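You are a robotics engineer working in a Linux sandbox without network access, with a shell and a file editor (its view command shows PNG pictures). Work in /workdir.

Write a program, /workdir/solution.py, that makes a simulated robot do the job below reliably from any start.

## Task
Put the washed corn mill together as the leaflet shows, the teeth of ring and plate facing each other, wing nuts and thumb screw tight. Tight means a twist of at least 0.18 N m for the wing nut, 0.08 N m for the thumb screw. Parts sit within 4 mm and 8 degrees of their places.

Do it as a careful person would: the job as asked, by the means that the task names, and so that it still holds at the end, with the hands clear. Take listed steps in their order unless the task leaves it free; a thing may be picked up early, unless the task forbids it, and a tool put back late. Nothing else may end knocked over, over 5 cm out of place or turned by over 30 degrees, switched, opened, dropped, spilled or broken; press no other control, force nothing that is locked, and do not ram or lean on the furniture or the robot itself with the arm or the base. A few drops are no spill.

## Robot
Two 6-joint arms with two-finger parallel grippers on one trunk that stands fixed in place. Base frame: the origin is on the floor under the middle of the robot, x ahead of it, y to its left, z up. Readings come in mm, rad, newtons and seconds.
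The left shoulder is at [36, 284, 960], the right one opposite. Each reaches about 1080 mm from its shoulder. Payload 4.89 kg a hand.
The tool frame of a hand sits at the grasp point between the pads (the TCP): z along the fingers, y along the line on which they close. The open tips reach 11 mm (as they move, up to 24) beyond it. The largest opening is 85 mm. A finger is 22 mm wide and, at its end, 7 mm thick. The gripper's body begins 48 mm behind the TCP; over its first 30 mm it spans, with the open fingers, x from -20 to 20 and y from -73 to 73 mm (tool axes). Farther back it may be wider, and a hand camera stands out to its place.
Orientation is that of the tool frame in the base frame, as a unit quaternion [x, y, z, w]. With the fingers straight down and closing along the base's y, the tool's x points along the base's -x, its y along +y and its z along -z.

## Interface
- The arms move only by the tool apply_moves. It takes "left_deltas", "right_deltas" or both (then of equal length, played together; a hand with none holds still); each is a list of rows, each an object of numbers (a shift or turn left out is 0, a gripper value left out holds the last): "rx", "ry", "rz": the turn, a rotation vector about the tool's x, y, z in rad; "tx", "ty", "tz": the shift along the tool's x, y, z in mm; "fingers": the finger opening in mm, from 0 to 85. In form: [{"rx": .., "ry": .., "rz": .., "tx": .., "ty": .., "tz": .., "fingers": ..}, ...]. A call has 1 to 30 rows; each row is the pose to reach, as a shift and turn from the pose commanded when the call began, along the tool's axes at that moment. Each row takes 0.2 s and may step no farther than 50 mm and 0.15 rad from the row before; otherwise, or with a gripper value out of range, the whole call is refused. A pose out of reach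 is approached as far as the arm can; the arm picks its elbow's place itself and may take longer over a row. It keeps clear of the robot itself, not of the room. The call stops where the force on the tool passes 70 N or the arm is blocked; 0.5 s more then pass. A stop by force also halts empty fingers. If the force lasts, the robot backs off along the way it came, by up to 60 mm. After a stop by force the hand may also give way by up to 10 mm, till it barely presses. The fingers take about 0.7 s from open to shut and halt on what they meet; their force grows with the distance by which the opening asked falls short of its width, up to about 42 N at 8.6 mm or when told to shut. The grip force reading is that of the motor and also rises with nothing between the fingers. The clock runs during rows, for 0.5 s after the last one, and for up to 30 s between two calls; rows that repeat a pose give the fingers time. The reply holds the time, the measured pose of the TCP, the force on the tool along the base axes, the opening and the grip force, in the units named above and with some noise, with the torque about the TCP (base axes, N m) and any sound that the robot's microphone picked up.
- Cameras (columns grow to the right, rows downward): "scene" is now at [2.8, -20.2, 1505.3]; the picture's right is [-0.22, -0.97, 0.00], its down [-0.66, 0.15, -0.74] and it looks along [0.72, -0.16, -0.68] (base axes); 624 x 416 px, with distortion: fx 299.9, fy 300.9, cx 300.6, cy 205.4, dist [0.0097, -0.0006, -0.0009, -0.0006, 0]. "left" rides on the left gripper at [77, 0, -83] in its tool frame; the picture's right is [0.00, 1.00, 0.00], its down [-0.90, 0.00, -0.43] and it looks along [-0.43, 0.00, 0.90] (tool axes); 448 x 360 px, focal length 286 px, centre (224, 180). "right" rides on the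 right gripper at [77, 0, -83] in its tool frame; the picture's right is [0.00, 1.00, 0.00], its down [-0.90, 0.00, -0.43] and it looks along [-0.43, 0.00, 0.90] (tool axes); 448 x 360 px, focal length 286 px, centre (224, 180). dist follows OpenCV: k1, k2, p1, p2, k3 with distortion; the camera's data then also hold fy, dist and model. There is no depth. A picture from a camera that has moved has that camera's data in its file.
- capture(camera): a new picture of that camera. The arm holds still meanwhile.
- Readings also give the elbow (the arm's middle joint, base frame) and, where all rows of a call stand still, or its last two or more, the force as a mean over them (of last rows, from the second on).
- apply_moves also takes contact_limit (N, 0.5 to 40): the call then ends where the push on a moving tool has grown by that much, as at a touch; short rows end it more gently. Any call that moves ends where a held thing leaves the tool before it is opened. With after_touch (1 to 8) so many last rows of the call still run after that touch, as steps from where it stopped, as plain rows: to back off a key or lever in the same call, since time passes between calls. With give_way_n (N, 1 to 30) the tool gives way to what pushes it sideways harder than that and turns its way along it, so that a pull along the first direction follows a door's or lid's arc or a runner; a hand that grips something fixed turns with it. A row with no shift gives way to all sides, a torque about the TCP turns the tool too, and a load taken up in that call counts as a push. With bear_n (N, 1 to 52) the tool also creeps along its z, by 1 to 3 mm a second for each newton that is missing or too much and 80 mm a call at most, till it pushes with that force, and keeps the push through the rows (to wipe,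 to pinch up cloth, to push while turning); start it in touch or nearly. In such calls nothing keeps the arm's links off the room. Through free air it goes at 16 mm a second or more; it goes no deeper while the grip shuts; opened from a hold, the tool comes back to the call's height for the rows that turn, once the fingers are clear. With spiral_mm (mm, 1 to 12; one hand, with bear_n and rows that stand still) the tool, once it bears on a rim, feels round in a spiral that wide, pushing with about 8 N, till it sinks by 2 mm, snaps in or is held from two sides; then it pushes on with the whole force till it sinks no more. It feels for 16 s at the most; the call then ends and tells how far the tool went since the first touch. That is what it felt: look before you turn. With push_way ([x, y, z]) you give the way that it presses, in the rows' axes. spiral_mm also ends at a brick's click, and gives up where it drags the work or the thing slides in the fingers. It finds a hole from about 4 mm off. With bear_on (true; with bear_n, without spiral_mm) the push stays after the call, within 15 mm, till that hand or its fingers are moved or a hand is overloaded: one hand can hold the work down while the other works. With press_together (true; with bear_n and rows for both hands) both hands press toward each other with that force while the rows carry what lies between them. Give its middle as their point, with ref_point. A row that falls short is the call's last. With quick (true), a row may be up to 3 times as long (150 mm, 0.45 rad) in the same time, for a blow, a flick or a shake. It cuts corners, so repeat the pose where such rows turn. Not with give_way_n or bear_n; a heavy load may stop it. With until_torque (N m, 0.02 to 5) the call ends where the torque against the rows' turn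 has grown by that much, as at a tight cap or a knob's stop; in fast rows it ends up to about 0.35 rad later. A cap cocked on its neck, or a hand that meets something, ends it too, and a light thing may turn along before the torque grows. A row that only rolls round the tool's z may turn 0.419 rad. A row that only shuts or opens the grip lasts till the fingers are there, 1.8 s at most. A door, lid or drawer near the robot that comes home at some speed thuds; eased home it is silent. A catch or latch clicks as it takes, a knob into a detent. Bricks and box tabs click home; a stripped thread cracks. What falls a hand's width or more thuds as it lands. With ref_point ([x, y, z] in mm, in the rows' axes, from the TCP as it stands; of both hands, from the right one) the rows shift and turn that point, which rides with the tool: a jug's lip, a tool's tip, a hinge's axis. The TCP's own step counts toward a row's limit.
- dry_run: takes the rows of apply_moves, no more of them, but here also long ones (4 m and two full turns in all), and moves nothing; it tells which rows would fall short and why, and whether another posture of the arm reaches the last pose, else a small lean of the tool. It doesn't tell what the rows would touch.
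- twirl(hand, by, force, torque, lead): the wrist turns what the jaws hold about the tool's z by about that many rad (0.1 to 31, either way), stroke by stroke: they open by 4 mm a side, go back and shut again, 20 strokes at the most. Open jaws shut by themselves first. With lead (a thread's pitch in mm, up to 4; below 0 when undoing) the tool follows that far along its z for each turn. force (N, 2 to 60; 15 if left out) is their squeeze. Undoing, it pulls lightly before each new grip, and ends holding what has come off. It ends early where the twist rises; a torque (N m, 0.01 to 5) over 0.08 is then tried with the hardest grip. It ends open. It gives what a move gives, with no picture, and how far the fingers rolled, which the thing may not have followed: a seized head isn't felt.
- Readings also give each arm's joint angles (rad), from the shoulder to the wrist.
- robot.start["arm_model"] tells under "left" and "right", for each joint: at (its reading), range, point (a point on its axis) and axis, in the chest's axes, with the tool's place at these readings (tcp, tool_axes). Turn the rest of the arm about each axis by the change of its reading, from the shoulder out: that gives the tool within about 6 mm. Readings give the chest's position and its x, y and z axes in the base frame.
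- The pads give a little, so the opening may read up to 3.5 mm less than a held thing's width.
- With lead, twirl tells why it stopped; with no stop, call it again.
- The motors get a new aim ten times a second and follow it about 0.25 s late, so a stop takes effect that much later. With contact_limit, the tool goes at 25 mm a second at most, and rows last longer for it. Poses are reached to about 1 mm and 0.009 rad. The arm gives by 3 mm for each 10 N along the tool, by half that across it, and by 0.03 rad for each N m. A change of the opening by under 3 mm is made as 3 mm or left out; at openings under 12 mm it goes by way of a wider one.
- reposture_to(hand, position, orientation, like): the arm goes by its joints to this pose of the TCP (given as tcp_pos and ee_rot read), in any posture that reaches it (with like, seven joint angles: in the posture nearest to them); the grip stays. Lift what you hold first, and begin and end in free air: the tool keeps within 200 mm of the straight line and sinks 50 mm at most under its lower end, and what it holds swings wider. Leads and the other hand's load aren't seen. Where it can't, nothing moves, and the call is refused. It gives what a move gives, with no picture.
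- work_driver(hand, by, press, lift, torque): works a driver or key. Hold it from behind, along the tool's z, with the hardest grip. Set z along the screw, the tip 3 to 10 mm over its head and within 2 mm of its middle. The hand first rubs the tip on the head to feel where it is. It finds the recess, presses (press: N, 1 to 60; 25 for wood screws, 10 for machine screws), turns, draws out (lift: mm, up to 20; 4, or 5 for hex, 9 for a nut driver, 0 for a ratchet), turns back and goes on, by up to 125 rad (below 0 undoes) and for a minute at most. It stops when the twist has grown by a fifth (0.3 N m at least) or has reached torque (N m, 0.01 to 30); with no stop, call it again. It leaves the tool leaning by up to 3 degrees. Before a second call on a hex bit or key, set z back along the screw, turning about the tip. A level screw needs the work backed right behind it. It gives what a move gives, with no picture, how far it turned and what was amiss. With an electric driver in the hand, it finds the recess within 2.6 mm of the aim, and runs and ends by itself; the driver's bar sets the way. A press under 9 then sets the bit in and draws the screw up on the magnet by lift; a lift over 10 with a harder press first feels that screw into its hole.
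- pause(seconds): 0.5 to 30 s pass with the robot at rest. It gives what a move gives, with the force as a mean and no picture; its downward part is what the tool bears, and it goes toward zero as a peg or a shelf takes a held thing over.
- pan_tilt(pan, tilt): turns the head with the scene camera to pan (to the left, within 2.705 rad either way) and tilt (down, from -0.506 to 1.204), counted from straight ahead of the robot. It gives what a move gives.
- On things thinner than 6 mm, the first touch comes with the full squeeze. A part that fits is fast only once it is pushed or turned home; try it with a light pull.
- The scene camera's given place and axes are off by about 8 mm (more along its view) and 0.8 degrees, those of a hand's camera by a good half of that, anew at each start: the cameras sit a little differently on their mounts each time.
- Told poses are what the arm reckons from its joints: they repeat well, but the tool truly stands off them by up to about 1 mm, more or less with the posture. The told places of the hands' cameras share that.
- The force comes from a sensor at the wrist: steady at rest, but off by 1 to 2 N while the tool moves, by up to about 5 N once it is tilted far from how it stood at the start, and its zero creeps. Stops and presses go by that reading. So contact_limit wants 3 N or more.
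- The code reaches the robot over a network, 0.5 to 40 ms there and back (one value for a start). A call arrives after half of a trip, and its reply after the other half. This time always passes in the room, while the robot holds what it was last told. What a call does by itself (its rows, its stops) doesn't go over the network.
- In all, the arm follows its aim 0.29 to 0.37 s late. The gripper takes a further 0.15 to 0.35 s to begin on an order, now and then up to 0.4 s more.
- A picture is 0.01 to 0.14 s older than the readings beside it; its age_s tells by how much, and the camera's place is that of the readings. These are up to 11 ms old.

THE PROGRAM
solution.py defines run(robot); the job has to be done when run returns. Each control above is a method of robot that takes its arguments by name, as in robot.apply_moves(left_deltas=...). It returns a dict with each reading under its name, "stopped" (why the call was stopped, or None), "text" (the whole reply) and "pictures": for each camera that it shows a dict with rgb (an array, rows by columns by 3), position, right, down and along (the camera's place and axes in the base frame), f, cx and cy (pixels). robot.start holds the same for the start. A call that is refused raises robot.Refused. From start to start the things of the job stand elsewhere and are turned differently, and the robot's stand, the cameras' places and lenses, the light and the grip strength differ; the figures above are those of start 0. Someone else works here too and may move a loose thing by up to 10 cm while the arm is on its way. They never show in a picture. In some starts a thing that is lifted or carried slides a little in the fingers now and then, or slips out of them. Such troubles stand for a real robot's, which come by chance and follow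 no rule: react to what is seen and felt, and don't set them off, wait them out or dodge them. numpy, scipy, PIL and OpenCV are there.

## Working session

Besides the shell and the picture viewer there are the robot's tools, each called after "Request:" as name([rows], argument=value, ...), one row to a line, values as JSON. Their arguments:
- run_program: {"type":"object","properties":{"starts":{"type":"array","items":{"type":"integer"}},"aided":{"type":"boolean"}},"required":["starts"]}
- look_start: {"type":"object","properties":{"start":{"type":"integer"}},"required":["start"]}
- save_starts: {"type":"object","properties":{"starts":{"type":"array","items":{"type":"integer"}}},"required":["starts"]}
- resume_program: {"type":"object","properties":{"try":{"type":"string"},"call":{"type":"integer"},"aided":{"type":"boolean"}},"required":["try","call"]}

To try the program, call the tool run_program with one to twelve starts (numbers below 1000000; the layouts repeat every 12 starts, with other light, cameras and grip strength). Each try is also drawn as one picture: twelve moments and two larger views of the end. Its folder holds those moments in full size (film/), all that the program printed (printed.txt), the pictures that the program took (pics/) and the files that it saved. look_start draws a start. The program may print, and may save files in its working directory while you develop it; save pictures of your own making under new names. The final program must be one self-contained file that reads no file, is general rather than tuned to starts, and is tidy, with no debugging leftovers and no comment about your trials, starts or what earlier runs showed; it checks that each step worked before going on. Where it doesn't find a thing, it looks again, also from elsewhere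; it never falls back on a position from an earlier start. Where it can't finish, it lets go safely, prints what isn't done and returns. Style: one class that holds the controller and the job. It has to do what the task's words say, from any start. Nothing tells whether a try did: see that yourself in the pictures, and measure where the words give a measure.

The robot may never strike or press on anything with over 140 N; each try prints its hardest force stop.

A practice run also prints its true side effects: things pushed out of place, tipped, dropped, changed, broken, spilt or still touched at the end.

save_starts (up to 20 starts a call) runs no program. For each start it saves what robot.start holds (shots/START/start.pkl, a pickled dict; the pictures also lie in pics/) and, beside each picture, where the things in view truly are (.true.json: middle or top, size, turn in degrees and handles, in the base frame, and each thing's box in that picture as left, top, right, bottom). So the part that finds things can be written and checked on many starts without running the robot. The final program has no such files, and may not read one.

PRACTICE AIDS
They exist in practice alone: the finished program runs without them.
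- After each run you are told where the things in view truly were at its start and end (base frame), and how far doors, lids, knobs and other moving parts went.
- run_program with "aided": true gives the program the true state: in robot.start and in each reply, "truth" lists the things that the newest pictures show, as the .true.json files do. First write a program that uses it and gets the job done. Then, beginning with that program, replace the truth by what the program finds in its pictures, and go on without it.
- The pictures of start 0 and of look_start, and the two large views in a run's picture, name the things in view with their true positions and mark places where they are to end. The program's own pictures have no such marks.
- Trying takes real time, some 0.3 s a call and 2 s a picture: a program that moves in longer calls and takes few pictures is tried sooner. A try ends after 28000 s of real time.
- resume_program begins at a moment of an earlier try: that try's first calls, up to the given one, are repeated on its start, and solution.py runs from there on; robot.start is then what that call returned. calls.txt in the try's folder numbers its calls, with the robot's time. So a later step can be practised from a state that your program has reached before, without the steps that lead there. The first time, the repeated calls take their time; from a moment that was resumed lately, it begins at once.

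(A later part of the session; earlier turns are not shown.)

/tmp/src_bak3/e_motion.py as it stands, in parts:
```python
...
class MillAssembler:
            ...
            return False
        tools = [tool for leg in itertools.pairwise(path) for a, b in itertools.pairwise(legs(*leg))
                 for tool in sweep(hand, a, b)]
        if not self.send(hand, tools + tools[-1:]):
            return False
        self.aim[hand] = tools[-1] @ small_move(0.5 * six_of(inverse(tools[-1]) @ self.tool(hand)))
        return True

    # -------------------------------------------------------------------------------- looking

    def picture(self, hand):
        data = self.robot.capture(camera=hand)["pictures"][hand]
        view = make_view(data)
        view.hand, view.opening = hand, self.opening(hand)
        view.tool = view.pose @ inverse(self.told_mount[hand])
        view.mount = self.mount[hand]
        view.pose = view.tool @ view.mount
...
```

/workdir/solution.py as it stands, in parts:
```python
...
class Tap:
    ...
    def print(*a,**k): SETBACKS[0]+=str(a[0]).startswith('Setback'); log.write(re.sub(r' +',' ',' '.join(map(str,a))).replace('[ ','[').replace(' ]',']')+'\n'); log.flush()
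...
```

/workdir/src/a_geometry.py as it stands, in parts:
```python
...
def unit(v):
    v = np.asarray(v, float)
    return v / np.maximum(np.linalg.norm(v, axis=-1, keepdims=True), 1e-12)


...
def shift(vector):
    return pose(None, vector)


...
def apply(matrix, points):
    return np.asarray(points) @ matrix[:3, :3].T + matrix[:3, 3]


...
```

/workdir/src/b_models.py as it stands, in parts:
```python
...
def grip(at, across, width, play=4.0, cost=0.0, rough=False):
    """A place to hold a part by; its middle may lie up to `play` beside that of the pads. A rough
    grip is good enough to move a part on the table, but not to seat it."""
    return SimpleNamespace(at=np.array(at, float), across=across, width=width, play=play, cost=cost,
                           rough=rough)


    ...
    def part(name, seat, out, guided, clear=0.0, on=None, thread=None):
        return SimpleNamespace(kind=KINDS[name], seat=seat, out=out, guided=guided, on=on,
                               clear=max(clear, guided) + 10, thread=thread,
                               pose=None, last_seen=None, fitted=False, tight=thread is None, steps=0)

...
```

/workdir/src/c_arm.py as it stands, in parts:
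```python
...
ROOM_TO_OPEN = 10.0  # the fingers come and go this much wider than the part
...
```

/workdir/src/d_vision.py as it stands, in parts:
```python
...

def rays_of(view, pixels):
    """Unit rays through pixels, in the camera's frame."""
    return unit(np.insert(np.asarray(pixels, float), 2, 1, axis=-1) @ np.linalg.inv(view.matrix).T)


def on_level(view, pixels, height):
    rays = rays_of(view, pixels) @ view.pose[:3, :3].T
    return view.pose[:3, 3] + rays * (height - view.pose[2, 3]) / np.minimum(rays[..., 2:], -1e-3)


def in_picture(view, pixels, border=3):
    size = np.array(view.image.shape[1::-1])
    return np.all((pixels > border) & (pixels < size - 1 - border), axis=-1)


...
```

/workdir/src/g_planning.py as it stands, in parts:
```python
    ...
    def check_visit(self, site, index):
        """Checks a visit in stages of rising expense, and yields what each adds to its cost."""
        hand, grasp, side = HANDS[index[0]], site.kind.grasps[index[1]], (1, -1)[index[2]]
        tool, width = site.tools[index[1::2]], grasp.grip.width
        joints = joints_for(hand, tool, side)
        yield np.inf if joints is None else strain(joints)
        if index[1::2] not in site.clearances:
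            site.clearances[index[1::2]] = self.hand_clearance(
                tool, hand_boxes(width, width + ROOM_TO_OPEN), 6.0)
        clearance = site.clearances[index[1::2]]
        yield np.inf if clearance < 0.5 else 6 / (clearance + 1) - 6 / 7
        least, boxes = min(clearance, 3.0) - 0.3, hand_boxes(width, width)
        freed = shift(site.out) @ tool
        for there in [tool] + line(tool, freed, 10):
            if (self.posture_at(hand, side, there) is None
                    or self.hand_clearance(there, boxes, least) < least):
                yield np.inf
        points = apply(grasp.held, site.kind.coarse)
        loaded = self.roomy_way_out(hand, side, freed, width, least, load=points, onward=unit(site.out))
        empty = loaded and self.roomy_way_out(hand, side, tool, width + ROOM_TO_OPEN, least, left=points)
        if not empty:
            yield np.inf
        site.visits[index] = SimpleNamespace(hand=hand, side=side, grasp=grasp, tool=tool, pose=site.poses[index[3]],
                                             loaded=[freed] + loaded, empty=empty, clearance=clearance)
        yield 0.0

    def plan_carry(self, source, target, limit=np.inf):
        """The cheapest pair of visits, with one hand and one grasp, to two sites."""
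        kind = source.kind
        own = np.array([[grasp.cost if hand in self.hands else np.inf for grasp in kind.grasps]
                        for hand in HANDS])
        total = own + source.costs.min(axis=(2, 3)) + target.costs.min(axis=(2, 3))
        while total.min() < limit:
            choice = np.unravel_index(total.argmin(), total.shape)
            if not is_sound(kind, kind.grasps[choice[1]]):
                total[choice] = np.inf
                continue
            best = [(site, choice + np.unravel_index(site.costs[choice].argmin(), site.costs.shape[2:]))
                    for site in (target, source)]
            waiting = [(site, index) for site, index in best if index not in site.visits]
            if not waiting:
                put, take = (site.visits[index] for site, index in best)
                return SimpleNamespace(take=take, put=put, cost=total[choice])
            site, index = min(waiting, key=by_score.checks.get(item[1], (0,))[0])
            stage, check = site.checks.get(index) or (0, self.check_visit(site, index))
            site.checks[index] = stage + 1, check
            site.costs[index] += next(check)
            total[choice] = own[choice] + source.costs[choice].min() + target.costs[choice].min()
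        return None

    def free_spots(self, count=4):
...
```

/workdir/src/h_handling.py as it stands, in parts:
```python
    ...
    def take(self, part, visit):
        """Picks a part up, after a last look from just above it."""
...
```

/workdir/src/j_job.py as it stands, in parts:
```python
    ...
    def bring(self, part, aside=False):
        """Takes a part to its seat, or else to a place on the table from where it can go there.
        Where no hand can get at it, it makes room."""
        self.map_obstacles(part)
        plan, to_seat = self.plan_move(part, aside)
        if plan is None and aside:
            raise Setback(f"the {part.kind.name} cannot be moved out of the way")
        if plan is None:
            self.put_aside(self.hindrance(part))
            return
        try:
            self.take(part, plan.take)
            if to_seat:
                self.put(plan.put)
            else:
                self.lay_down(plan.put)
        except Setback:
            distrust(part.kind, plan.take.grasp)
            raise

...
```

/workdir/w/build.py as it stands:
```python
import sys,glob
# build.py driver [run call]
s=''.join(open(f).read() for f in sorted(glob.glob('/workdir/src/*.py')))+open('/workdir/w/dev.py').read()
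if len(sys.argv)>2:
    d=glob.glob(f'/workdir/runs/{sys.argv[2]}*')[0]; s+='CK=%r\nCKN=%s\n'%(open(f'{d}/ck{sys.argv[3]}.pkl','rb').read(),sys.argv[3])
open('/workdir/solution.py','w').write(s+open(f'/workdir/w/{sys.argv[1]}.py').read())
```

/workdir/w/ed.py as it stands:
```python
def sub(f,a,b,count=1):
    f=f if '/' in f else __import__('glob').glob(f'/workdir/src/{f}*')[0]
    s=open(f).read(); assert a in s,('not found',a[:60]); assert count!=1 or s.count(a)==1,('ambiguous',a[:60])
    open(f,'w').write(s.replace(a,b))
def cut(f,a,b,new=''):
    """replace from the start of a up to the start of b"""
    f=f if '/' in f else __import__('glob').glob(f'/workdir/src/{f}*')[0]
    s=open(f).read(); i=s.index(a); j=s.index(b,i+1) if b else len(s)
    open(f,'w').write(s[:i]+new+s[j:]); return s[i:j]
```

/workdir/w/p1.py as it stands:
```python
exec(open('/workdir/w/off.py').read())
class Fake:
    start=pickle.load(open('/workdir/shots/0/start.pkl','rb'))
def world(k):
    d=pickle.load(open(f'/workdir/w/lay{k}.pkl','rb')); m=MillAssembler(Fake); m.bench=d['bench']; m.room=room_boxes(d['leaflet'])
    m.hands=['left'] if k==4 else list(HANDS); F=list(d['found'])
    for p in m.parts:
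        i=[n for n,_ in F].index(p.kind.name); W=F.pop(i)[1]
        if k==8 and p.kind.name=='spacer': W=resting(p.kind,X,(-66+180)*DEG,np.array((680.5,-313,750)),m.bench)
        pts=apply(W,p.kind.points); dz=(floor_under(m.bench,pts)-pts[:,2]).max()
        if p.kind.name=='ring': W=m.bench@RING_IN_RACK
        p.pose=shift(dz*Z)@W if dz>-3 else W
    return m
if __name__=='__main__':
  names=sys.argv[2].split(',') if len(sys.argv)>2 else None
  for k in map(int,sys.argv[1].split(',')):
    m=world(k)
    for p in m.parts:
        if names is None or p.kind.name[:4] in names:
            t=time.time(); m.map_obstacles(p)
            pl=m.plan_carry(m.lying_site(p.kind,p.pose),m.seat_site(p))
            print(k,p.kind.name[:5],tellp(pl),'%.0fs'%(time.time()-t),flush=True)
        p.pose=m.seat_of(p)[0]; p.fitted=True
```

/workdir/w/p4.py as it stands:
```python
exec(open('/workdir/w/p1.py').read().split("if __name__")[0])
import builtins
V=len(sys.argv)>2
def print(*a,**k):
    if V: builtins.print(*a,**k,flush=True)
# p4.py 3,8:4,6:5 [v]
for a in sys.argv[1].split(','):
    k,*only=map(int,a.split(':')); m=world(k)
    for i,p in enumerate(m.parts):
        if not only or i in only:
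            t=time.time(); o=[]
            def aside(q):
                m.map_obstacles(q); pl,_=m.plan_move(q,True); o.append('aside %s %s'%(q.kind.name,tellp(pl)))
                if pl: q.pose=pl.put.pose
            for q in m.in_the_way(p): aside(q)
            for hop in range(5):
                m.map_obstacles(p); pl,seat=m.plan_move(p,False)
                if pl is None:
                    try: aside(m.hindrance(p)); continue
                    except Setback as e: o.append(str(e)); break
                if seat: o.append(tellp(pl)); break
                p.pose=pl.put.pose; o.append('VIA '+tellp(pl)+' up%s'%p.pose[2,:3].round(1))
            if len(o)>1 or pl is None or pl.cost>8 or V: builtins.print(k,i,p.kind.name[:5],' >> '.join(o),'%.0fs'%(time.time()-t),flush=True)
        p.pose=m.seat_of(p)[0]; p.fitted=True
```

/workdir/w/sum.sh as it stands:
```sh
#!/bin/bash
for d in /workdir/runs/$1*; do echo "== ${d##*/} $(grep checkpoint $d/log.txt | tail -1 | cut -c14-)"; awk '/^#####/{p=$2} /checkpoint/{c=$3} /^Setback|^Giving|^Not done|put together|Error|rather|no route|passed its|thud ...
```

Request:
run_program(starts=[50,51,52,53,55,56], aided=false)

```text
start 50: the program ran to its end; ended at 8 s after 6 calls; force stops 0; side effects: none; picture: runs/028_start50/film.png
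truly, at the start (base frame, mm): feed auger middle [676.0, -65.0, 764.0], turned -90.0 degrees; grinding ring middle [673.0, -209.0, 777.0], turned -90.0 degrees; grinding plate middle [713.0, -331.0, 756.0], turned 180.0 degrees; brass collar middle [748.0, -146.0, 751.0], turned 13.0 degrees; yoke middle [877.0, -26.0, 758.0], turned 124.0 degrees; nylon spacer middle [790.0, -207.0, 753.0], turned -160.0 degrees; crank middle [925.0, -559.0, 830.0], turned -90.0 degrees; hopper middle [766.0, -593.0, 778.0], turned -107.0 degrees; wooden hopper lid middle [856.0, -446.0, 757.0], turned -90.0 degrees; small enamel cup middle [740.0, -37.0, 757.0], turned -14.0 degrees; wing nut middle [939.0, -462.0, 747.0], turned 86.0 degrees; wing nut middle [942.0, -422.0, 747.0], turned -168.0 degrees; thumb screw middle [870.0, -588.0, 746.0], turned 46.0 degrees
truly, at the end (base frame, mm): feed auger middle [676.0, -65.0, 764.0], turned -90.0 degrees; grinding ring middle [673.0, -209.0, 777.0], turned -90.0 degrees; grinding plate middle [713.0, -331.0, 756.0], turned 180.0 degrees; brass collar middle [748.0, -146.0, 751.0], turned 13.0 degrees; yoke middle [877.0, -26.0, 758.0], turned 124.0 degrees; nylon spacer middle [790.0, -207.0, 753.0], turned -160.0 degrees; crank middle [925.0, -559.0, 830.0], turned -90.0 degrees; hopper middle [766.0, -593.0, 778.0], turned -107.0 degrees; wooden hopper lid middle [856.0, -446.0, 757.0], turned -90.0 degrees; small enamel cup middle [740.0, -37.0, 757.0], turned -14.0 degrees; wing nut middle [939.0, -462.0, 747.0], turned 86.0 degrees; wing nut middle [942.0, -422.0, 747.0], turned -168.0 degrees

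start 51: the program ran to its end; ended at 9 s after 6 calls; force stops 0; side effects: none; picture: runs/028_start51/film.png
truly, at the start (base frame, mm): feed auger middle [704.0, -54.0, 764.0], turned 175.0 degrees; grinding ring middle [673.0, -109.0, 777.0], turned -90.0 degrees; grinding plate middle [673.0, 70.0, 776.0], turned -173.0 degrees; brass collar middle [604.0, 39.0, 750.0], turned -58.0 degrees; yoke middle [780.0, 121.0, 758.0], turned 54.0 degrees; nylon spacer middle [628.0, -222.0, 753.0], turned 106.0 degrees; crank middle [925.0, -459.0, 830.0], turned -90.0 degrees; hopper middle [741.0, -451.0, 778.0], turned 108.0 degrees; wooden hopper lid middle [868.0, -310.0, 757.0], turned 180.0 degrees; small enamel cup middle [947.0, -19.0, 757.0], turned -98.0 degrees; wing nut middle [617.0, -167.0, 747.0], turned -133.0 degrees; wing nut middle [722.0, -217.0, 747.0], turned 128.0 degrees; thumb screw middle [839.0, -545.0, 746.0], turned -50.0 degrees
truly, at the end (base frame, mm): feed auger middle [704.0, -54.0, 764.0], turned 175.0 degrees; grinding ring middle [673.0, -109.0, 777.0], turned -90.0 degrees; grinding plate middle [673.0, 70.0, 776.0], turned -173.0 degrees; brass collar middle [604.0, 39.0, 750.0], turned -58.0 degrees; yoke middle [780.0, 121.0, 758.0], turned 54.0 degrees; nylon spacer middle [628.0, -222.0, 753.0], turned 106.0 degrees; crank middle [925.0, -459.0, 830.0], turned -90.0 degrees; hopper middle [741.0, -451.0, 778.0], turned 108.0 degrees; wooden hopper lid middle [868.0, -310.0, 757.0], turned 180.0 degrees; small enamel cup middle [947.0, -19.0, 757.0], turned -98.0 degrees; wing nut middle [617.0, -167.0, 747.0], turned -133.0 degrees; wing nut middle [722.0, -217.0, 747.0], turned 128.0 degrees

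start 52: the program ran to its end; ended at 10 s after 6 calls; force stops 0; side effects: none; picture: runs/028_start52/film.png
truly, at the start (base frame, mm): feed auger middle [351.0, 564.0, 764.0], turned -49.0 degrees; grinding ring middle [517.0, 435.0, 777.0], turned -45.0 degrees; grinding plate middle [639.0, 336.0, 759.0], turned -50.0 degrees; brass collar middle [548.0, 527.0, 751.0], turned -11.0 degrees; yoke middle [611.0, 724.0, 758.0], turned 85.0 degrees; nylon spacer middle [865.0, 213.0, 753.0], turned 70.0 degrees; crank middle [943.0, 365.0, 830.0], turned -45.0 degrees; hopper middle [841.0, 491.0, 778.0], turned -54.0 degrees; wooden hopper lid middle [760.0, 364.0, 757.0], turned -89.0 degrees; small enamel cup middle [488.0, 587.0, 757.0], turned -35.0 degrees; wing nut middle [647.0, 419.0, 747.0], turned -52.0 degrees; wing nut middle [578.0, 359.0, 755.0], turned -96.0 degrees; thumb screw middle [794.0, 122.0, 746.0], turned -51.0 degrees
truly, at the end (base frame, mm): feed auger middle [351.0, 564.0, 764.0], turned -49.0 degrees; grinding ring middle [517.0, 435.0, 777.0], turned -45.0 degrees; grinding plate middle [639.0, 336.0, 759.0], turned -50.0 degrees; brass collar middle [548.0, 527.0, 751.0], turned -11.0 degrees; yoke middle [611.0, 724.0, 758.0], turned 85.0 degrees; nylon spacer middle [865.0, 213.0, 753.0], turned 70.0 degrees; crank middle [943.0, 365.0, 830.0], turned -45.0 degrees; hopper middle [841.0, 491.0, 778.0], turned -54.0 degrees; wooden hopper lid middle [760.0, 364.0, 757.0], turned -89.0 degrees; small enamel cup middle [488.0, 587.0, 757.0], turned -35.0 degrees; wing nut middle [647.0, 419.0, 747.0], turned -52.0 degrees; wing nut middle [578.0, 359.0, 755.0], turned -96.0 degrees; thumb screw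 middle [794.0, 122.0, 746.0], turned -51.0 degrees; new brass impeller middle [226.0, 764.0, 752.0], turned -45.0 degrees

start 53: the program ran to its end; ended at 9 s after 6 calls; force stops 0; side effects: none; picture: runs/028_start53/film.png
truly, at the start (base frame, mm): feed auger middle [676.0, 135.0, 764.0], turned -90.0 degrees; grinding ring middle [673.0, -9.0, 777.0], turned -90.0 degrees; grinding plate middle [995.0, -241.0, 749.0], turned 51.0 degrees; brass collar middle [626.0, 25.0, 751.0], turned -15.0 degrees; yoke middle [893.0, 220.0, 758.0], turned 59.0 degrees; nylon spacer middle [981.0, -335.0, 753.0], turned 22.0 degrees; crank middle [925.0, -359.0, 830.0], turned -90.0 degrees; hopper middle [767.0, -426.0, 778.0], turned -166.0 degrees; wooden hopper lid middle [766.0, -220.0, 757.0], turned 71.0 degrees; small enamel cup middle [795.0, 105.0, 757.0], turned 13.0 degrees; wing nut middle [619.0, -139.0, 747.0], turned -90.0 degrees; wing nut middle [628.0, -300.0, 747.0], turned 44.0 degrees; thumb screw middle [679.0, -94.0, 757.0], turned 29.0 degrees
truly, at the end (base frame, mm): feed auger middle [676.0, 135.0, 764.0], turned -90.0 degrees; grinding ring middle [673.0, -9.0, 777.0], turned -90.0 degrees; grinding plate middle [995.0, -241.0, 749.0], turned 51.0 degrees; brass collar middle [626.0, 25.0, 751.0], turned -15.0 degrees; yoke middle [893.0, 220.0, 758.0], turned 59.0 degrees; nylon spacer middle [981.0, -335.0, 753.0], turned 22.0 degrees; crank middle [925.0, -359.0, 830.0], turned -90.0 degrees; hopper middle [767.0, -426.0, 778.0], turned -166.0 degrees; wooden hopper lid middle [766.0, -220.0, 757.0], turned 71.0 degrees; small enamel cup middle [795.0, 105.0, 757.0], turned 13.0 degrees; wing nut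 middle [619.0, -139.0, 747.0], turned -90.0 degrees; wing nut middle [628.0, -300.0, 747.0], turned 44.0 degrees; thumb screw middle [679.0, -94.0, 757.0], turned 29.0 degrees

start 55: the program ran to its end; ended at 9 s after 6 calls; force stops 0; side effects: none; picture: runs/028_start55/film.png
truly, at the start (base frame, mm): feed auger middle [676.0, 135.0, 764.0], turned -90.0 degrees; grinding ring middle [673.0, -9.0, 777.0], turned -90.0 degrees; grinding plate middle [673.0, -123.0, 760.0], turned -100.0 degrees; brass collar middle [782.0, -153.0, 751.0], turned -129.0 degrees; yoke middle [933.0, 167.0, 758.0], turned -149.0 degrees; nylon spacer middle [671.0, -309.0, 761.0], turned -79.0 degrees; crank middle [925.0, -359.0, 830.0], turned -90.0 degrees; hopper middle [785.0, -491.0, 778.0], turned 164.0 degrees; wooden hopper lid middle [925.0, -213.0, 757.0], turned 147.0 degrees; small enamel cup middle [771.0, 128.0, 757.0], turned 158.0 degrees; wing nut middle [794.0, 29.0, 747.0], turned 90.0 degrees; wing nut middle [670.0, -415.0, 747.0], turned 152.0 degrees; thumb screw middle [677.0, -261.0, 754.0], turned -161.0 degrees
truly, at the end (base frame, mm): feed auger middle [676.0, 135.0, 764.0], turned -90.0 degrees; grinding ring middle [673.0, -9.0, 777.0], turned -90.0 degrees; grinding plate middle [673.0, -123.0, 760.0], turned -100.0 degrees; brass collar middle [782.0, -153.0, 751.0], turned -129.0 degrees; yoke middle [933.0, 167.0, 758.0], turned -149.0 degrees; nylon spacer middle [671.0, -309.0, 761.0], turned -79.0 degrees; crank middle [925.0, -359.0, 830.0], turned -90.0 degrees; hopper middle [785.0, -491.0, 778.0], turned 164.0 degrees; wooden hopper lid middle [925.0, -213.0, 757.0], turned 147.0 degrees; small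 enamel cup middle [771.0, 128.0, 757.0], turned 158.0 degrees; wing nut middle [794.0, 29.0, 747.0], turned 90.0 degrees; wing nut middle [670.0, -415.0, 747.0], turned 152.0 degrees; thumb screw middle [677.0, -261.0, 754.0], turned -161.0 degrees

start 56: the program ran to its end; ended at 8 s after 6 calls; force stops 0; side effects: none; picture: runs/028_start56/film.png
truly, at the start (base frame, mm): feed auger middle [676.0, 135.0, 764.0], turned -90.0 degrees; grinding ring middle [673.0, -9.0, 777.0], turned -90.0 degrees; grinding plate middle [766.0, -55.0, 749.0], turned -7.0 degrees; brass collar middle [724.0, 23.0, 751.0], turned 89.0 degrees; yoke middle [1028.0, 43.0, 758.0], turned 71.0 degrees; nylon spacer middle [680.0, -313.0, 761.0], turned -66.0 degrees; crank middle [925.0, -359.0, 830.0], turned -90.0 degrees; hopper middle [716.0, -456.0, 778.0], turned -3.0 degrees; wooden hopper lid middle [845.0, -211.0, 757.0], turned 92.0 degrees; small enamel cup middle [760.0, 142.0, 757.0], turned 3.0 degrees; wing nut middle [750.0, -374.0, 747.0], turned 8.0 degrees; wing nut middle [674.0, -231.0, 755.0], turned -86.0 degrees; thumb screw middle [735.0, -243.0, 746.0], turned -166.0 degrees
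truly, at the end (base frame, mm): feed auger middle [676.0, 135.0, 764.0], turned -90.0 degrees; grinding ring middle [673.0, -9.0, 777.0], turned -90.0 degrees; grinding plate middle [766.0, -55.0, 749.0], turned -7.0 degrees; brass collar middle [724.0, 23.0, 751.0], turned 89.0 degrees; yoke middle [1028.0, 43.0, 758.0], turned 71.0 degrees; nylon spacer middle [680.0, -313.0, 761.0], turned -66.0 degrees; crank middle [925.0, -359.0, 830.0], turned -90.0 degrees; hopper middle [716.0, -456.0, 778.0], turned -3.0 degrees; wooden hopper lid middle [845.0, -211.0, 757.0], turned 92.0 degrees; small enamel cup middle [760.0, 142.0, 757.0], turned 3.0 degrees; wing nut middle [750.0, -374.0, 747.0], turned 8.0 degrees; wing nut middle [674.0, -231.0, 755.0], turned -86.0 degrees; thumb screw middle [735.0, -243.0, 746.0], turned -166.0 degrees
```

```bash
cd /workdir; w/sum.sh 028
```

```text
== 028_start50 
  @: AttributeError: 'MillAssembler' object has no attribute 'viewpoint'
== 028_start51 
  @: AttributeError: 'MillAssembler' object has no attribute 'viewpoint'
== 028_start52 
  @: AttributeError: 'MillAssembler' object has no attribute 'viewpoint'
== 028_start53 
  @: AttributeError: 'MillAssembler' object has no attribute 'viewpoint'
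== 028_start55 
  @: AttributeError: 'MillAssembler' object has no attribute 'viewpoint'
== 028_start56 
  @: AttributeError: 'MillAssembler' object has no attribute 'viewpoint'
```

```bash
cd /workdir && export OMP_NUM_THREADS=1 && python - <<'E'
s=open('/tmp/src_bak3/e_motion.py').read(); t=s[s.index('    # -------------------------------------------------------------------------------- looking'):]
f='/workdir/src/f_looking.py'; b=open(f).read(); open(f,'w').write('\n'+t+b)
E
cat > w/chk.py <<'E'
import re,sys,dis,builtins,types
sys.path.insert(0,'/workdir'); import solution as S
s=open('/workdir/solution.py').read()
have=set(dir(S.MillAssembler))|set(re.findall(r'self\.(\w+)(?:, \S+)? = ',s))
bad=set(re.findall(r'self\.(\w+)',s))-have
def walk(c):
    for i in dis.get_instructions(c):
        if i.opname=='LOAD_GLOBAL' and not hasattr(S,i.argval) and not hasattr(builtins,i.argval): bad.add(i.argval)
    for k in c.co_consts:
        if isinstance(k,types.CodeType): walk(k)
walk(compile(s,'s','exec'))
unused=[n for n in re.findall(r'def (\w+)',s)+re.findall(r'^([A-Z_]+) =',s,re.M) if len(re.findall(r'\b'+n+r'\b',s))<2 and n!='run' and not n.startswith('__')]
print('undefined',bad,'unused',unused)
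E
python w/build.py t4 && python w/chk.py; diff <(grep -ho "def \w*" /tmp/src_bak3/*.py | sort) <(grep -ho "def \w*" src/*.py | sort) | grep '^<'
```

```text
undefined {'item', 'CKN'} unused ['on_level', 'true_world']
< def fit
```

```bash
cd /workdir && export OMP_NUM_THREADS=1 && sed -i 's/key=by_score\.checks/key=lambda item: item[0].checks/' src/g_planning.py && python - <<'E'
import sys; sys.path.insert(0,'/workdir/w')
from ed import *
cut('d_','def on_level','def in_picture')
E
grep -n "by_score[^,)(]" src/*.py; python w/build.py t4 && python w/chk.py && timeout 200 python w/p4.py 7:1:12 v | cut -c1-150
```

```text
undefined {'CKN'} unused ['rays_of', 'true_world']
  plan 0.9 l 3.7 w58 ox10 d11.0 | lean0 az89 s1 c6.0 | lean15 az179 s1 c1.8
7 1 ring l 3.7 w58 ox10 d11.0 | lean0 az89 s1 c6.0 | lean15 az179 s1 c1.8 3s
  plan 0.9 r 8.6 w60 ox-2 d7.0 | lean75 az-105 s-1 c6.0 | lean75 az179 s-1 c3.4
  stopover 6.6 [-100.  200.   18.] [0. 0. 1.] onward NONE first NONE 0
  stopover 6.6 [-50. 310.  18.] [0. 0. 1.] onward NONE first NONE 0
  stopover 6.6 [-140. -410.   18.] [0. 0. 1.] onward NONE first NONE 0
7 12 cup r 8.6 w60 ox-2 d7.0 | lean75 az-105 s-1 c6.0 | lean75 az179 s-1 c3.4 59s
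```

```bash
cd /workdir && export OMP_NUM_THREADS=1 && python - <<'E'
import sys; sys.path.insert(0,'/workdir/w')
from ed import *
cut('d_','def rays_of','def in_picture')
E
python -m cProfile -s cumtime w/p4.py 7:12 | grep -E "_all|query|norm" | head -16 | awk '{print $1,$2,$4,$6}'; python w/build.py t4 && python w/chk.py
```

```text
1 0.000 62.216 _all1.py:1818(plan_move)
5 0.758 61.491 _all1.py:1743(plan_carry)
70968 0.134 58.627 _all1.py:1717(check_visit)
58 0.002 46.344 _all1.py:1707(roomy_way_out)
170 0.079 46.342 _all1.py:1669(way_out)
11372 0.184 41.246 _all1.py:1675(posture)
7995 0.051 25.699 _all1.py:1695(<genexpr>)
96014 7.345 25.198 _all1.py:117(box_distance)
15341 13.584 16.775 _all1.py:1189(arm_is_clear)
19756 9.304 16.761 _all1.py:1209(hand_clearance)
11506 0.081 14.600 _all1.py:1664(posture_at)
5474 0.013 11.900 _all1.py:645(gap_to)
40201 1.346 10.389 _all1.py:1183(room_distance)
5104 1.636 8.074 _all1.py:1205(points_clearance)
207394 0.181 7.071 _all1.py:29(norm)
207992 1.304 6.873 _linalg.py:2623(norm)
undefined {'CKN'} unused ['true_world']
```

```bash
cd /workdir && export OMP_NUM_THREADS=1 && python - <<'E'
import sys; sys.path.insert(0,'/workdir/w')
from ed import *
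cut('g_','        points = apply(grasp.held, site.kind.coarse)','    def plan_carry','''        visit = SimpleNamespace(hand=hand, side=side, grasp=grasp, tool=tool, pose=site.poses[index[3]],
                                out=site.out, least=least, points=apply(grasp.held, site.kind.coarse))
        if not self.find_ways(visit, self.way_out):
            yield np.inf
        visit.clearance = clearance  #DBG
        site.visits[index] = visit
        yield 0.0

    def find_ways(self, visit, way_out):
        """Notes in a visit its ways into free air, with and without the part. Tells if it has both."""
        freed, width = shift(visit.out) @ visit.tool, visit.grasp.grip.width
        way_out = partial(way_out, visit.hand, visit.side, least=visit.least)
        loaded = way_out(freed, width, load=visit.points, onward=unit(visit.out))
        visit.loaded = loaded and [freed] + loaded
        visit.empty = loaded and way_out(visit.tool, width + ROOM_TO_OPEN, left=visit.points)
        return bool(visit.empty)

''')
sub('g_','''            site.costs[index] += next(check)
''','''            site.costs[index] += next(check)
            if np.isinf(site.costs[index]):
                del site.checks[index]
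''')
sub('j_','''        try:
            self.take(part, plan.take)''','''        for visit in (plan.take, plan.put):
            self.find_ways(visit, self.roomy_way_out)
        try:
            self.take(part, plan.take)''')
E
python w/p4.py 7:12; python w/build.py t4 && python w/chk.py
```

```text
7 12 cup r 8.6 w60 ox-2 d7.0 | lean75 az-105 s-1 c6.0 | lean75 az179 s-1 c3.4 30s
undefined {'CKN'} unused ['true_world']
```

Request:
run_program(starts=[62,63,64,65,68], aided=false)

```text
start 62: the program ran to its end; ended at 1648 s after 700 calls; force stops 0; side effects: none; picture: runs/029_start62/film.png
truly, at the start (base frame, mm): feed auger middle [676.0, -65.0, 764.0], turned -90.0 degrees; grinding ring middle [673.0, -209.0, 777.0], turned -90.0 degrees; grinding plate middle [713.0, -331.0, 756.0], turned 180.0 degrees; brass collar middle [749.0, -146.0, 751.0], turned 13.0 degrees; yoke middle [877.0, -26.0, 758.0], turned 124.0 degrees; nylon spacer middle [790.0, -207.0, 753.0], turned -160.0 degrees; crank middle [925.0, -559.0, 830.0], turned -90.0 degrees; hopper middle [767.0, -593.0, 778.0], turned -107.0 degrees; wooden hopper lid middle [856.0, -445.0, 757.0], turned -90.0 degrees; small enamel cup middle [740.0, -37.0, 757.0], turned -14.0 degrees; wing nut middle [939.0, -462.0, 747.0], turned 86.0 degrees; wing nut middle [942.0, -422.0, 747.0], turned -168.0 degrees; thumb screw middle [870.0, -588.0, 746.0], turned 46.0 degrees
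truly, at the end (base frame, mm): grinding ring middle [880.0, -226.0, 889.0], turned -90.0 degrees; grinding plate middle [880.0, -214.0, 888.0], turned -90.0 degrees; brass collar middle [880.0, -197.0, 888.0], turned -90.0 degrees; yoke middle [880.0, -158.0, 884.0], turned -90.0 degrees; crank middle [879.0, -387.0, 845.0], turned -90.0 degrees; hopper middle [880.0, -274.0, 954.0], turned 151.0 degrees; wooden hopper lid middle [880.0, -275.0, 1002.0], turned -164.0 degrees; small enamel cup middle [881.0, -209.0, 769.0], turned -15.0 degrees; wing nut middle [828.0, -172.0, 886.0], turned 89.0 degrees; wing nut middle [932.0, -172.0, 886.0], turned 78.0 degrees; thumb screw middle [880.0, -358.0, 919.0], turned 89.0 degrees

start 63: the program ran to its end; ended at 179 s after 68 calls; force stops 0; side effects: none; picture: runs/029_start63/film.png
truly, at the start (base frame, mm): feed auger middle [704.0, -54.0, 764.0], turned 175.0 degrees; grinding ring middle [673.0, -109.0, 777.0], turned -90.0 degrees; grinding plate middle [673.0, 69.0, 776.0], turned -173.0 degrees; brass collar middle [604.0, 39.0, 750.0], turned -58.0 degrees; yoke middle [780.0, 121.0, 758.0], turned 54.0 degrees; nylon spacer middle [628.0, -222.0, 753.0], turned 106.0 degrees; crank middle [925.0, -459.0, 830.0], turned -90.0 degrees; hopper middle [741.0, -451.0, 778.0], turned 108.0 degrees; wooden hopper lid middle [868.0, -311.0, 757.0], turned 180.0 degrees; small enamel cup middle [947.0, -20.0, 757.0], turned -98.0 degrees; wing nut middle [617.0, -167.0, 747.0], turned -133.0 degrees; wing nut middle [722.0, -217.0, 747.0], turned 128.0 degrees; thumb screw middle [839.0, -545.0, 746.0], turned -50.0 degrees
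truly, at the end (base frame, mm): feed auger middle [718.0, -57.0, 762.0], turned 172.0 degrees; grinding ring middle [673.0, -109.0, 777.0], turned -90.0 degrees; grinding plate middle [673.0, 69.0, 776.0], turned -173.0 degrees; brass collar middle [604.0, 39.0, 750.0], turned -58.0 degrees; yoke middle [780.0, 121.0, 758.0], turned 54.0 degrees; nylon spacer middle [628.0, -222.0, 753.0], turned 106.0 degrees; wooden hopper lid middle [868.0, -311.0, 757.0], turned 180.0 degrees; small enamel cup middle [947.0, -20.0, 757.0], turned -98.0 degrees; wing nut middle [617.0, -167.0, 747.0], turned -133.0 degrees; wing nut middle [722.0, -217.0, 747.0], turned 128.0 degrees; scrap tray middle [820.0, 290.0, 751.0], turned -90.0 degrees; new brass impeller middle [700.0, 330.0, 752.0], turned -90.0 degrees
solution.py:2310: RuntimeWarning: invalid value encountered in arccos
  z=v.tool[:3,2]; return 'lean%d az%d s%d c%.1f'%(np.arccos(-z[2])/DEG,np.arctan2(-z[1],-z[0])/DEG,v.side,v.clearance)

start 64: the program ran to its end; ended at 1497 s after 670 calls; force stops 0; side effects: none; picture: runs/029_start64/film.png
truly, at the start (base frame, mm): feed auger middle [351.0, 564.0, 764.0], turned -49.0 degrees; grinding ring middle [517.0, 435.0, 777.0], turned -45.0 degrees; grinding plate middle [639.0, 337.0, 759.0], turned -50.0 degrees; brass collar middle [548.0, 528.0, 751.0], turned -11.0 degrees; yoke middle [611.0, 724.0, 758.0], turned 85.0 degrees; nylon spacer middle [865.0, 213.0, 753.0], turned 70.0 degrees; crank middle [943.0, 365.0, 830.0], turned -45.0 degrees; hopper middle [841.0, 491.0, 778.0], turned -54.0 degrees; wooden hopper lid middle [760.0, 364.0, 757.0], turned -89.0 degrees; small enamel cup middle [488.0, 587.0, 757.0],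 turned -35.0 degrees; wing nut middle [647.0, 419.0, 747.0], turned -52.0 degrees; wing nut middle [578.0, 359.0, 755.0], turned -96.0 degrees; thumb screw middle [794.0, 122.0, 746.0], turned -51.0 degrees
truly, at the end (base frame, mm): grinding ring middle [676.0, 568.0, 889.0], turned -45.0 degrees; grinding plate middle [666.0, 578.0, 888.0], turned -45.0 degrees; brass collar middle [654.0, 591.0, 888.0], turned -45.0 degrees; yoke middle [628.0, 616.0, 884.0], turned -45.0 degrees; crank middle [790.0, 455.0, 845.0], turned -44.0 degrees; hopper middle [711.0, 534.0, 954.0], turned -9.0 degrees; wooden hopper lid middle [711.0, 534.0, 1002.0], turned -59.0 degrees; small enamel cup middle [665.0, 581.0, 769.0], turned 98.0 degrees; wing nut middle [601.0, 570.0, 886.0], turned 114.0 degrees; wing nut middle [674.0, 644.0, 886.0], turned 11.0 degrees; thumb screw middle [769.0, 475.0, 919.0], turned 136.0 degrees

start 65: the program ran to its end; ended at 776 s after 341 calls; force stops 0; side effects: none; picture: runs/029_start65/film.png
truly, at the start (base frame, mm): feed auger middle [676.0, 135.0, 764.0], turned -90.0 degrees; grinding ring middle [673.0, -9.0, 777.0], turned -90.0 degrees; grinding plate middle [995.0, -241.0, 749.0], turned 51.0 degrees; brass collar middle [626.0, 25.0, 751.0], turned -15.0 degrees; yoke middle [893.0, 220.0, 758.0], turned 59.0 degrees; nylon spacer middle [981.0, -335.0, 753.0], turned 22.0 degrees; crank middle [925.0, -359.0, 830.0], turned -90.0 degrees; hopper middle [767.0, -426.0, 778.0], turned -166.0 degrees; wooden hopper lid middle [766.0, -220.0, 757.0], turned 71.0 degrees; small enamel cup middle [795.0, 105.0, 757.0], turned 13.0 degrees; wing nut middle [619.0, -139.0, 747.0], turned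 -90.0 degrees; wing nut middle [628.0, -300.0, 747.0], turned 44.0 degrees; thumb screw middle [679.0, -94.0, 757.0], turned 29.0 degrees
truly, at the end (base frame, mm): feed auger middle [880.0, -81.0, 889.0], turned -90.0 degrees; grinding ring middle [828.0, 2.0, 849.0], turned 106.0 degrees; grinding plate middle [995.0, -241.0, 749.0], turned 51.0 degrees; brass collar middle [626.0, 25.0, 751.0], turned -15.0 degrees; yoke middle [893.0, 220.0, 758.0], turned 59.0 degrees; crank middle [925.0, -359.0, 830.0], turned -90.0 degrees; hopper middle [767.0, -426.0, 778.0], turned -166.0 degrees; wooden hopper lid middle [766.0, -220.0, 757.0], turned 71.0 degrees; small enamel cup middle [795.0, 105.0, 757.0], turned 13.0 degrees; wing nut middle [619.0, -139.0, 747.0], turned -90.0 degrees; wing nut middle [628.0, -300.0, 747.0], turned 44.0 degrees; thumb screw middle [679.0, -94.0, 757.0], turned 29.0 degrees

start 68: the program ran to its end; ended at 1501 s after 615 calls; force stops 0; side effects: none; picture: runs/029_start68/film.png
truly, at the start (base frame, mm): feed auger middle [676.0, 135.0, 764.0], turned -90.0 degrees; grinding ring middle [673.0, -9.0, 777.0], turned -90.0 degrees; grinding plate middle [766.0, -55.0, 749.0], turned -7.0 degrees; brass collar middle [724.0, 23.0, 751.0], turned 89.0 degrees; yoke middle [1028.0, 43.0, 758.0], turned 71.0 degrees; nylon spacer middle [680.0, -313.0, 761.0], turned -66.0 degrees; crank middle [925.0, -359.0, 830.0], turned -90.0 degrees; hopper middle [716.0, -456.0, 778.0], turned -3.0 degrees; wooden hopper lid middle [845.0, -211.0, 757.0], turned 92.0 degrees; small enamel cup middle [760.0, 142.0, 757.0], turned 3.0 degrees; wing nut middle [750.0, -374.0, 747.0], turned 8.0 degrees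; wing nut middle [674.0, -231.0, 755.0], turned -86.0 degrees; thumb screw middle [735.0, -243.0, 746.0], turned -166.0 degrees
truly, at the end (base frame, mm): feed auger middle [880.0, -80.0, 889.0], turned -90.0 degrees; grinding ring middle [880.0, -27.0, 889.0], turned -90.0 degrees; grinding plate middle [880.0, -13.0, 889.0], turned -90.0 degrees; brass collar middle [880.0, 4.0, 889.0], turned -90.0 degrees; yoke middle [879.0, 41.0, 884.0], turned -90.0 degrees; crank middle [949.0, -175.0, 760.0], turned -27.0 degrees; hopper middle [716.0, -456.0, 778.0], turned -3.0 degrees; wooden hopper lid middle [839.0, 279.0, 757.0], turned 47.0 degrees; small enamel cup middle [760.0, 142.0, 757.0], turned 3.0 degrees; wing nut middle [932.0, 28.0, 886.0], turned 115.0 degrees; thumb screw middle [735.0, -243.0, 746.0], turned -166.0 degrees
```

```bash
cd /workdir; w/sum.sh 029
```

```text
== 029_start62  691 clock 1622.9 cpu 140 pic 112 MB 729
  cup@669:  in hand hidden
  cup@691: The mill is put together.
== 029_start63  58 clock 155.8 cpu 37 pic 3 MB 226
  auger@44: auger slipped out of the fingers.
  auger@58: ValueError: cannot convert float NaN to integer
== 029_start64  661 clock 1462.9 cpu 123 pic 109 MB 605
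  cup@639:  in hand hidden
  cup@661: The mill is put together.
== 029_start65  339 clock 769.2 cpu 69 pic 17 MB 226
  @:  rather collar than thumb screw 0.3
  @:  rather collar than thumb screw 0.21
  ring@75: ring slipped out of the fingers.
  ring@90: ring is nowhere to be seen.
  ring@162: ring is nowhere to be seen.
  ring@234: ring cannot be made out.
  ring@339: Giving up: dev limit.
  ring@339: Not done: ring, plate, collar, yoke, wing nut, wing nut, spacer, crank, thumb screw, hoppe
== 029_start68  612 clock 1487.6 cpu 162 pic 98 MB 773
  plate@112: plate slipped out of the fingers.
  plate@128: plate slipped out of the fingers.
  plate@176: [190] apply_moves heard: thud|stopped in row 13 (left hand): the held thing left the tool;
  plate@176: plate slipped out of the fingers.
  crank@555: [592] apply_moves heard: thud|stopped in row 4 (right hand): the held thing left the tool;
  crank@555: crank slipped out of the fingers.
  crank@593: Setback: there is no way to take hold of the crank.
  crank@602: Setback: there is no way to take hold of the crank.
  crank@607: Setback: there is no way to take hold of the crank.
  crank@612: Giving up: dev limit.
```

```bash
cd /workdir; sed -i "s/np.arccos(-z\[2\])\/DEG,np.arctan2/angle_between(-z,Z)\/DEG,np.arctan2/" w/dev.py; for s in 63 65 68; do echo == $s; grep -v checkpoint runs/029_start$s/log.txt | grep -E "^ plan|closed|lifted|in hand|left the tool|slipped|changed by" | grep -B5 "slipped" | sed -E 's/ at \[[^]]*\] up \[[^]]*\]//; s/apply_moves //; s/the force on the tool //' | cut -c1-82 | grep -v slipped | head -n 22; done
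```

```text
== 63
 plan 2.8 NONE
 closed 14 14.0 35.8 [0.6 0.4 0.3]
[57] stopped in row 6 (left hand): the held thing left the tool; the commanded pos
== 65
[67] stopped in row 10 (left hand): changed by as much as was asked; the commanded
 plan 0.9 l 3.7 w58 ox10 d11.0 | lean0 az90 s1 c6.0 | lean15 az-179 s1 c1.8
 closed 58 57.7 40.6 [2.1 -0.3 1.6]
 lifted 57.7 [0.4 -0.5 -1.6] [0.07 0.05 0.]
[89] stopped in row 16 (left hand): the held thing left the tool; the commanded po
== 68
 in hand 0.49 0.49 [0. 0. 0.] [-0. 0. 0.]
[103] stopped in row 8 (left hand): changed by as much as was asked; the commanded
 plan 1.4 NONE
 closed 58 56.9 29.5 [1.1 1.9 0.2]
[127] stopped in row 7 (left hand): the held thing left the tool; the commanded po
 plan 1.4 NONE
 closed 58 57.6 29.8 [0.4 1.2 0.1]
[148] stopped in row 4 (left hand): the held thing left the tool; the commanded po
--
[174] stopped in row 7 (left hand): changed by as much as was asked; the commanded
 plan 0.9 l 2.4 w24 ox-8 d11.0 | lean14 az-150 s1 c6.0 | lean21 az133 s1 c5.0
 closed 24 24.8 29.5 [0.3 1.2 -0.2]
 lifted 24.8 [0.1 0.9 -2.2] [-0.13 0.02 -0.08]
[190] heard: thud|stopped in row 13 (left hand): the held thing left the tool; the
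--
 plan 1.0 r 1.7 w26 ox4 d11.0 | lean14 az89 s1 c5.8 | lean15 az89 s1 c6.0
 closed 26 24.5 29.8 [-0.5 0.6 0.9]
 lifted 24.5 [-1.1 0.6 -2.2] [-0.13 -0.13 0.04]
 in hand 0.54 0.54 [-0.09 -0.36 -0.25] [0.39 0.48 0.49]
[592] heard: thud|stopped in row 4 (right hand): the held thing left the tool; the
```

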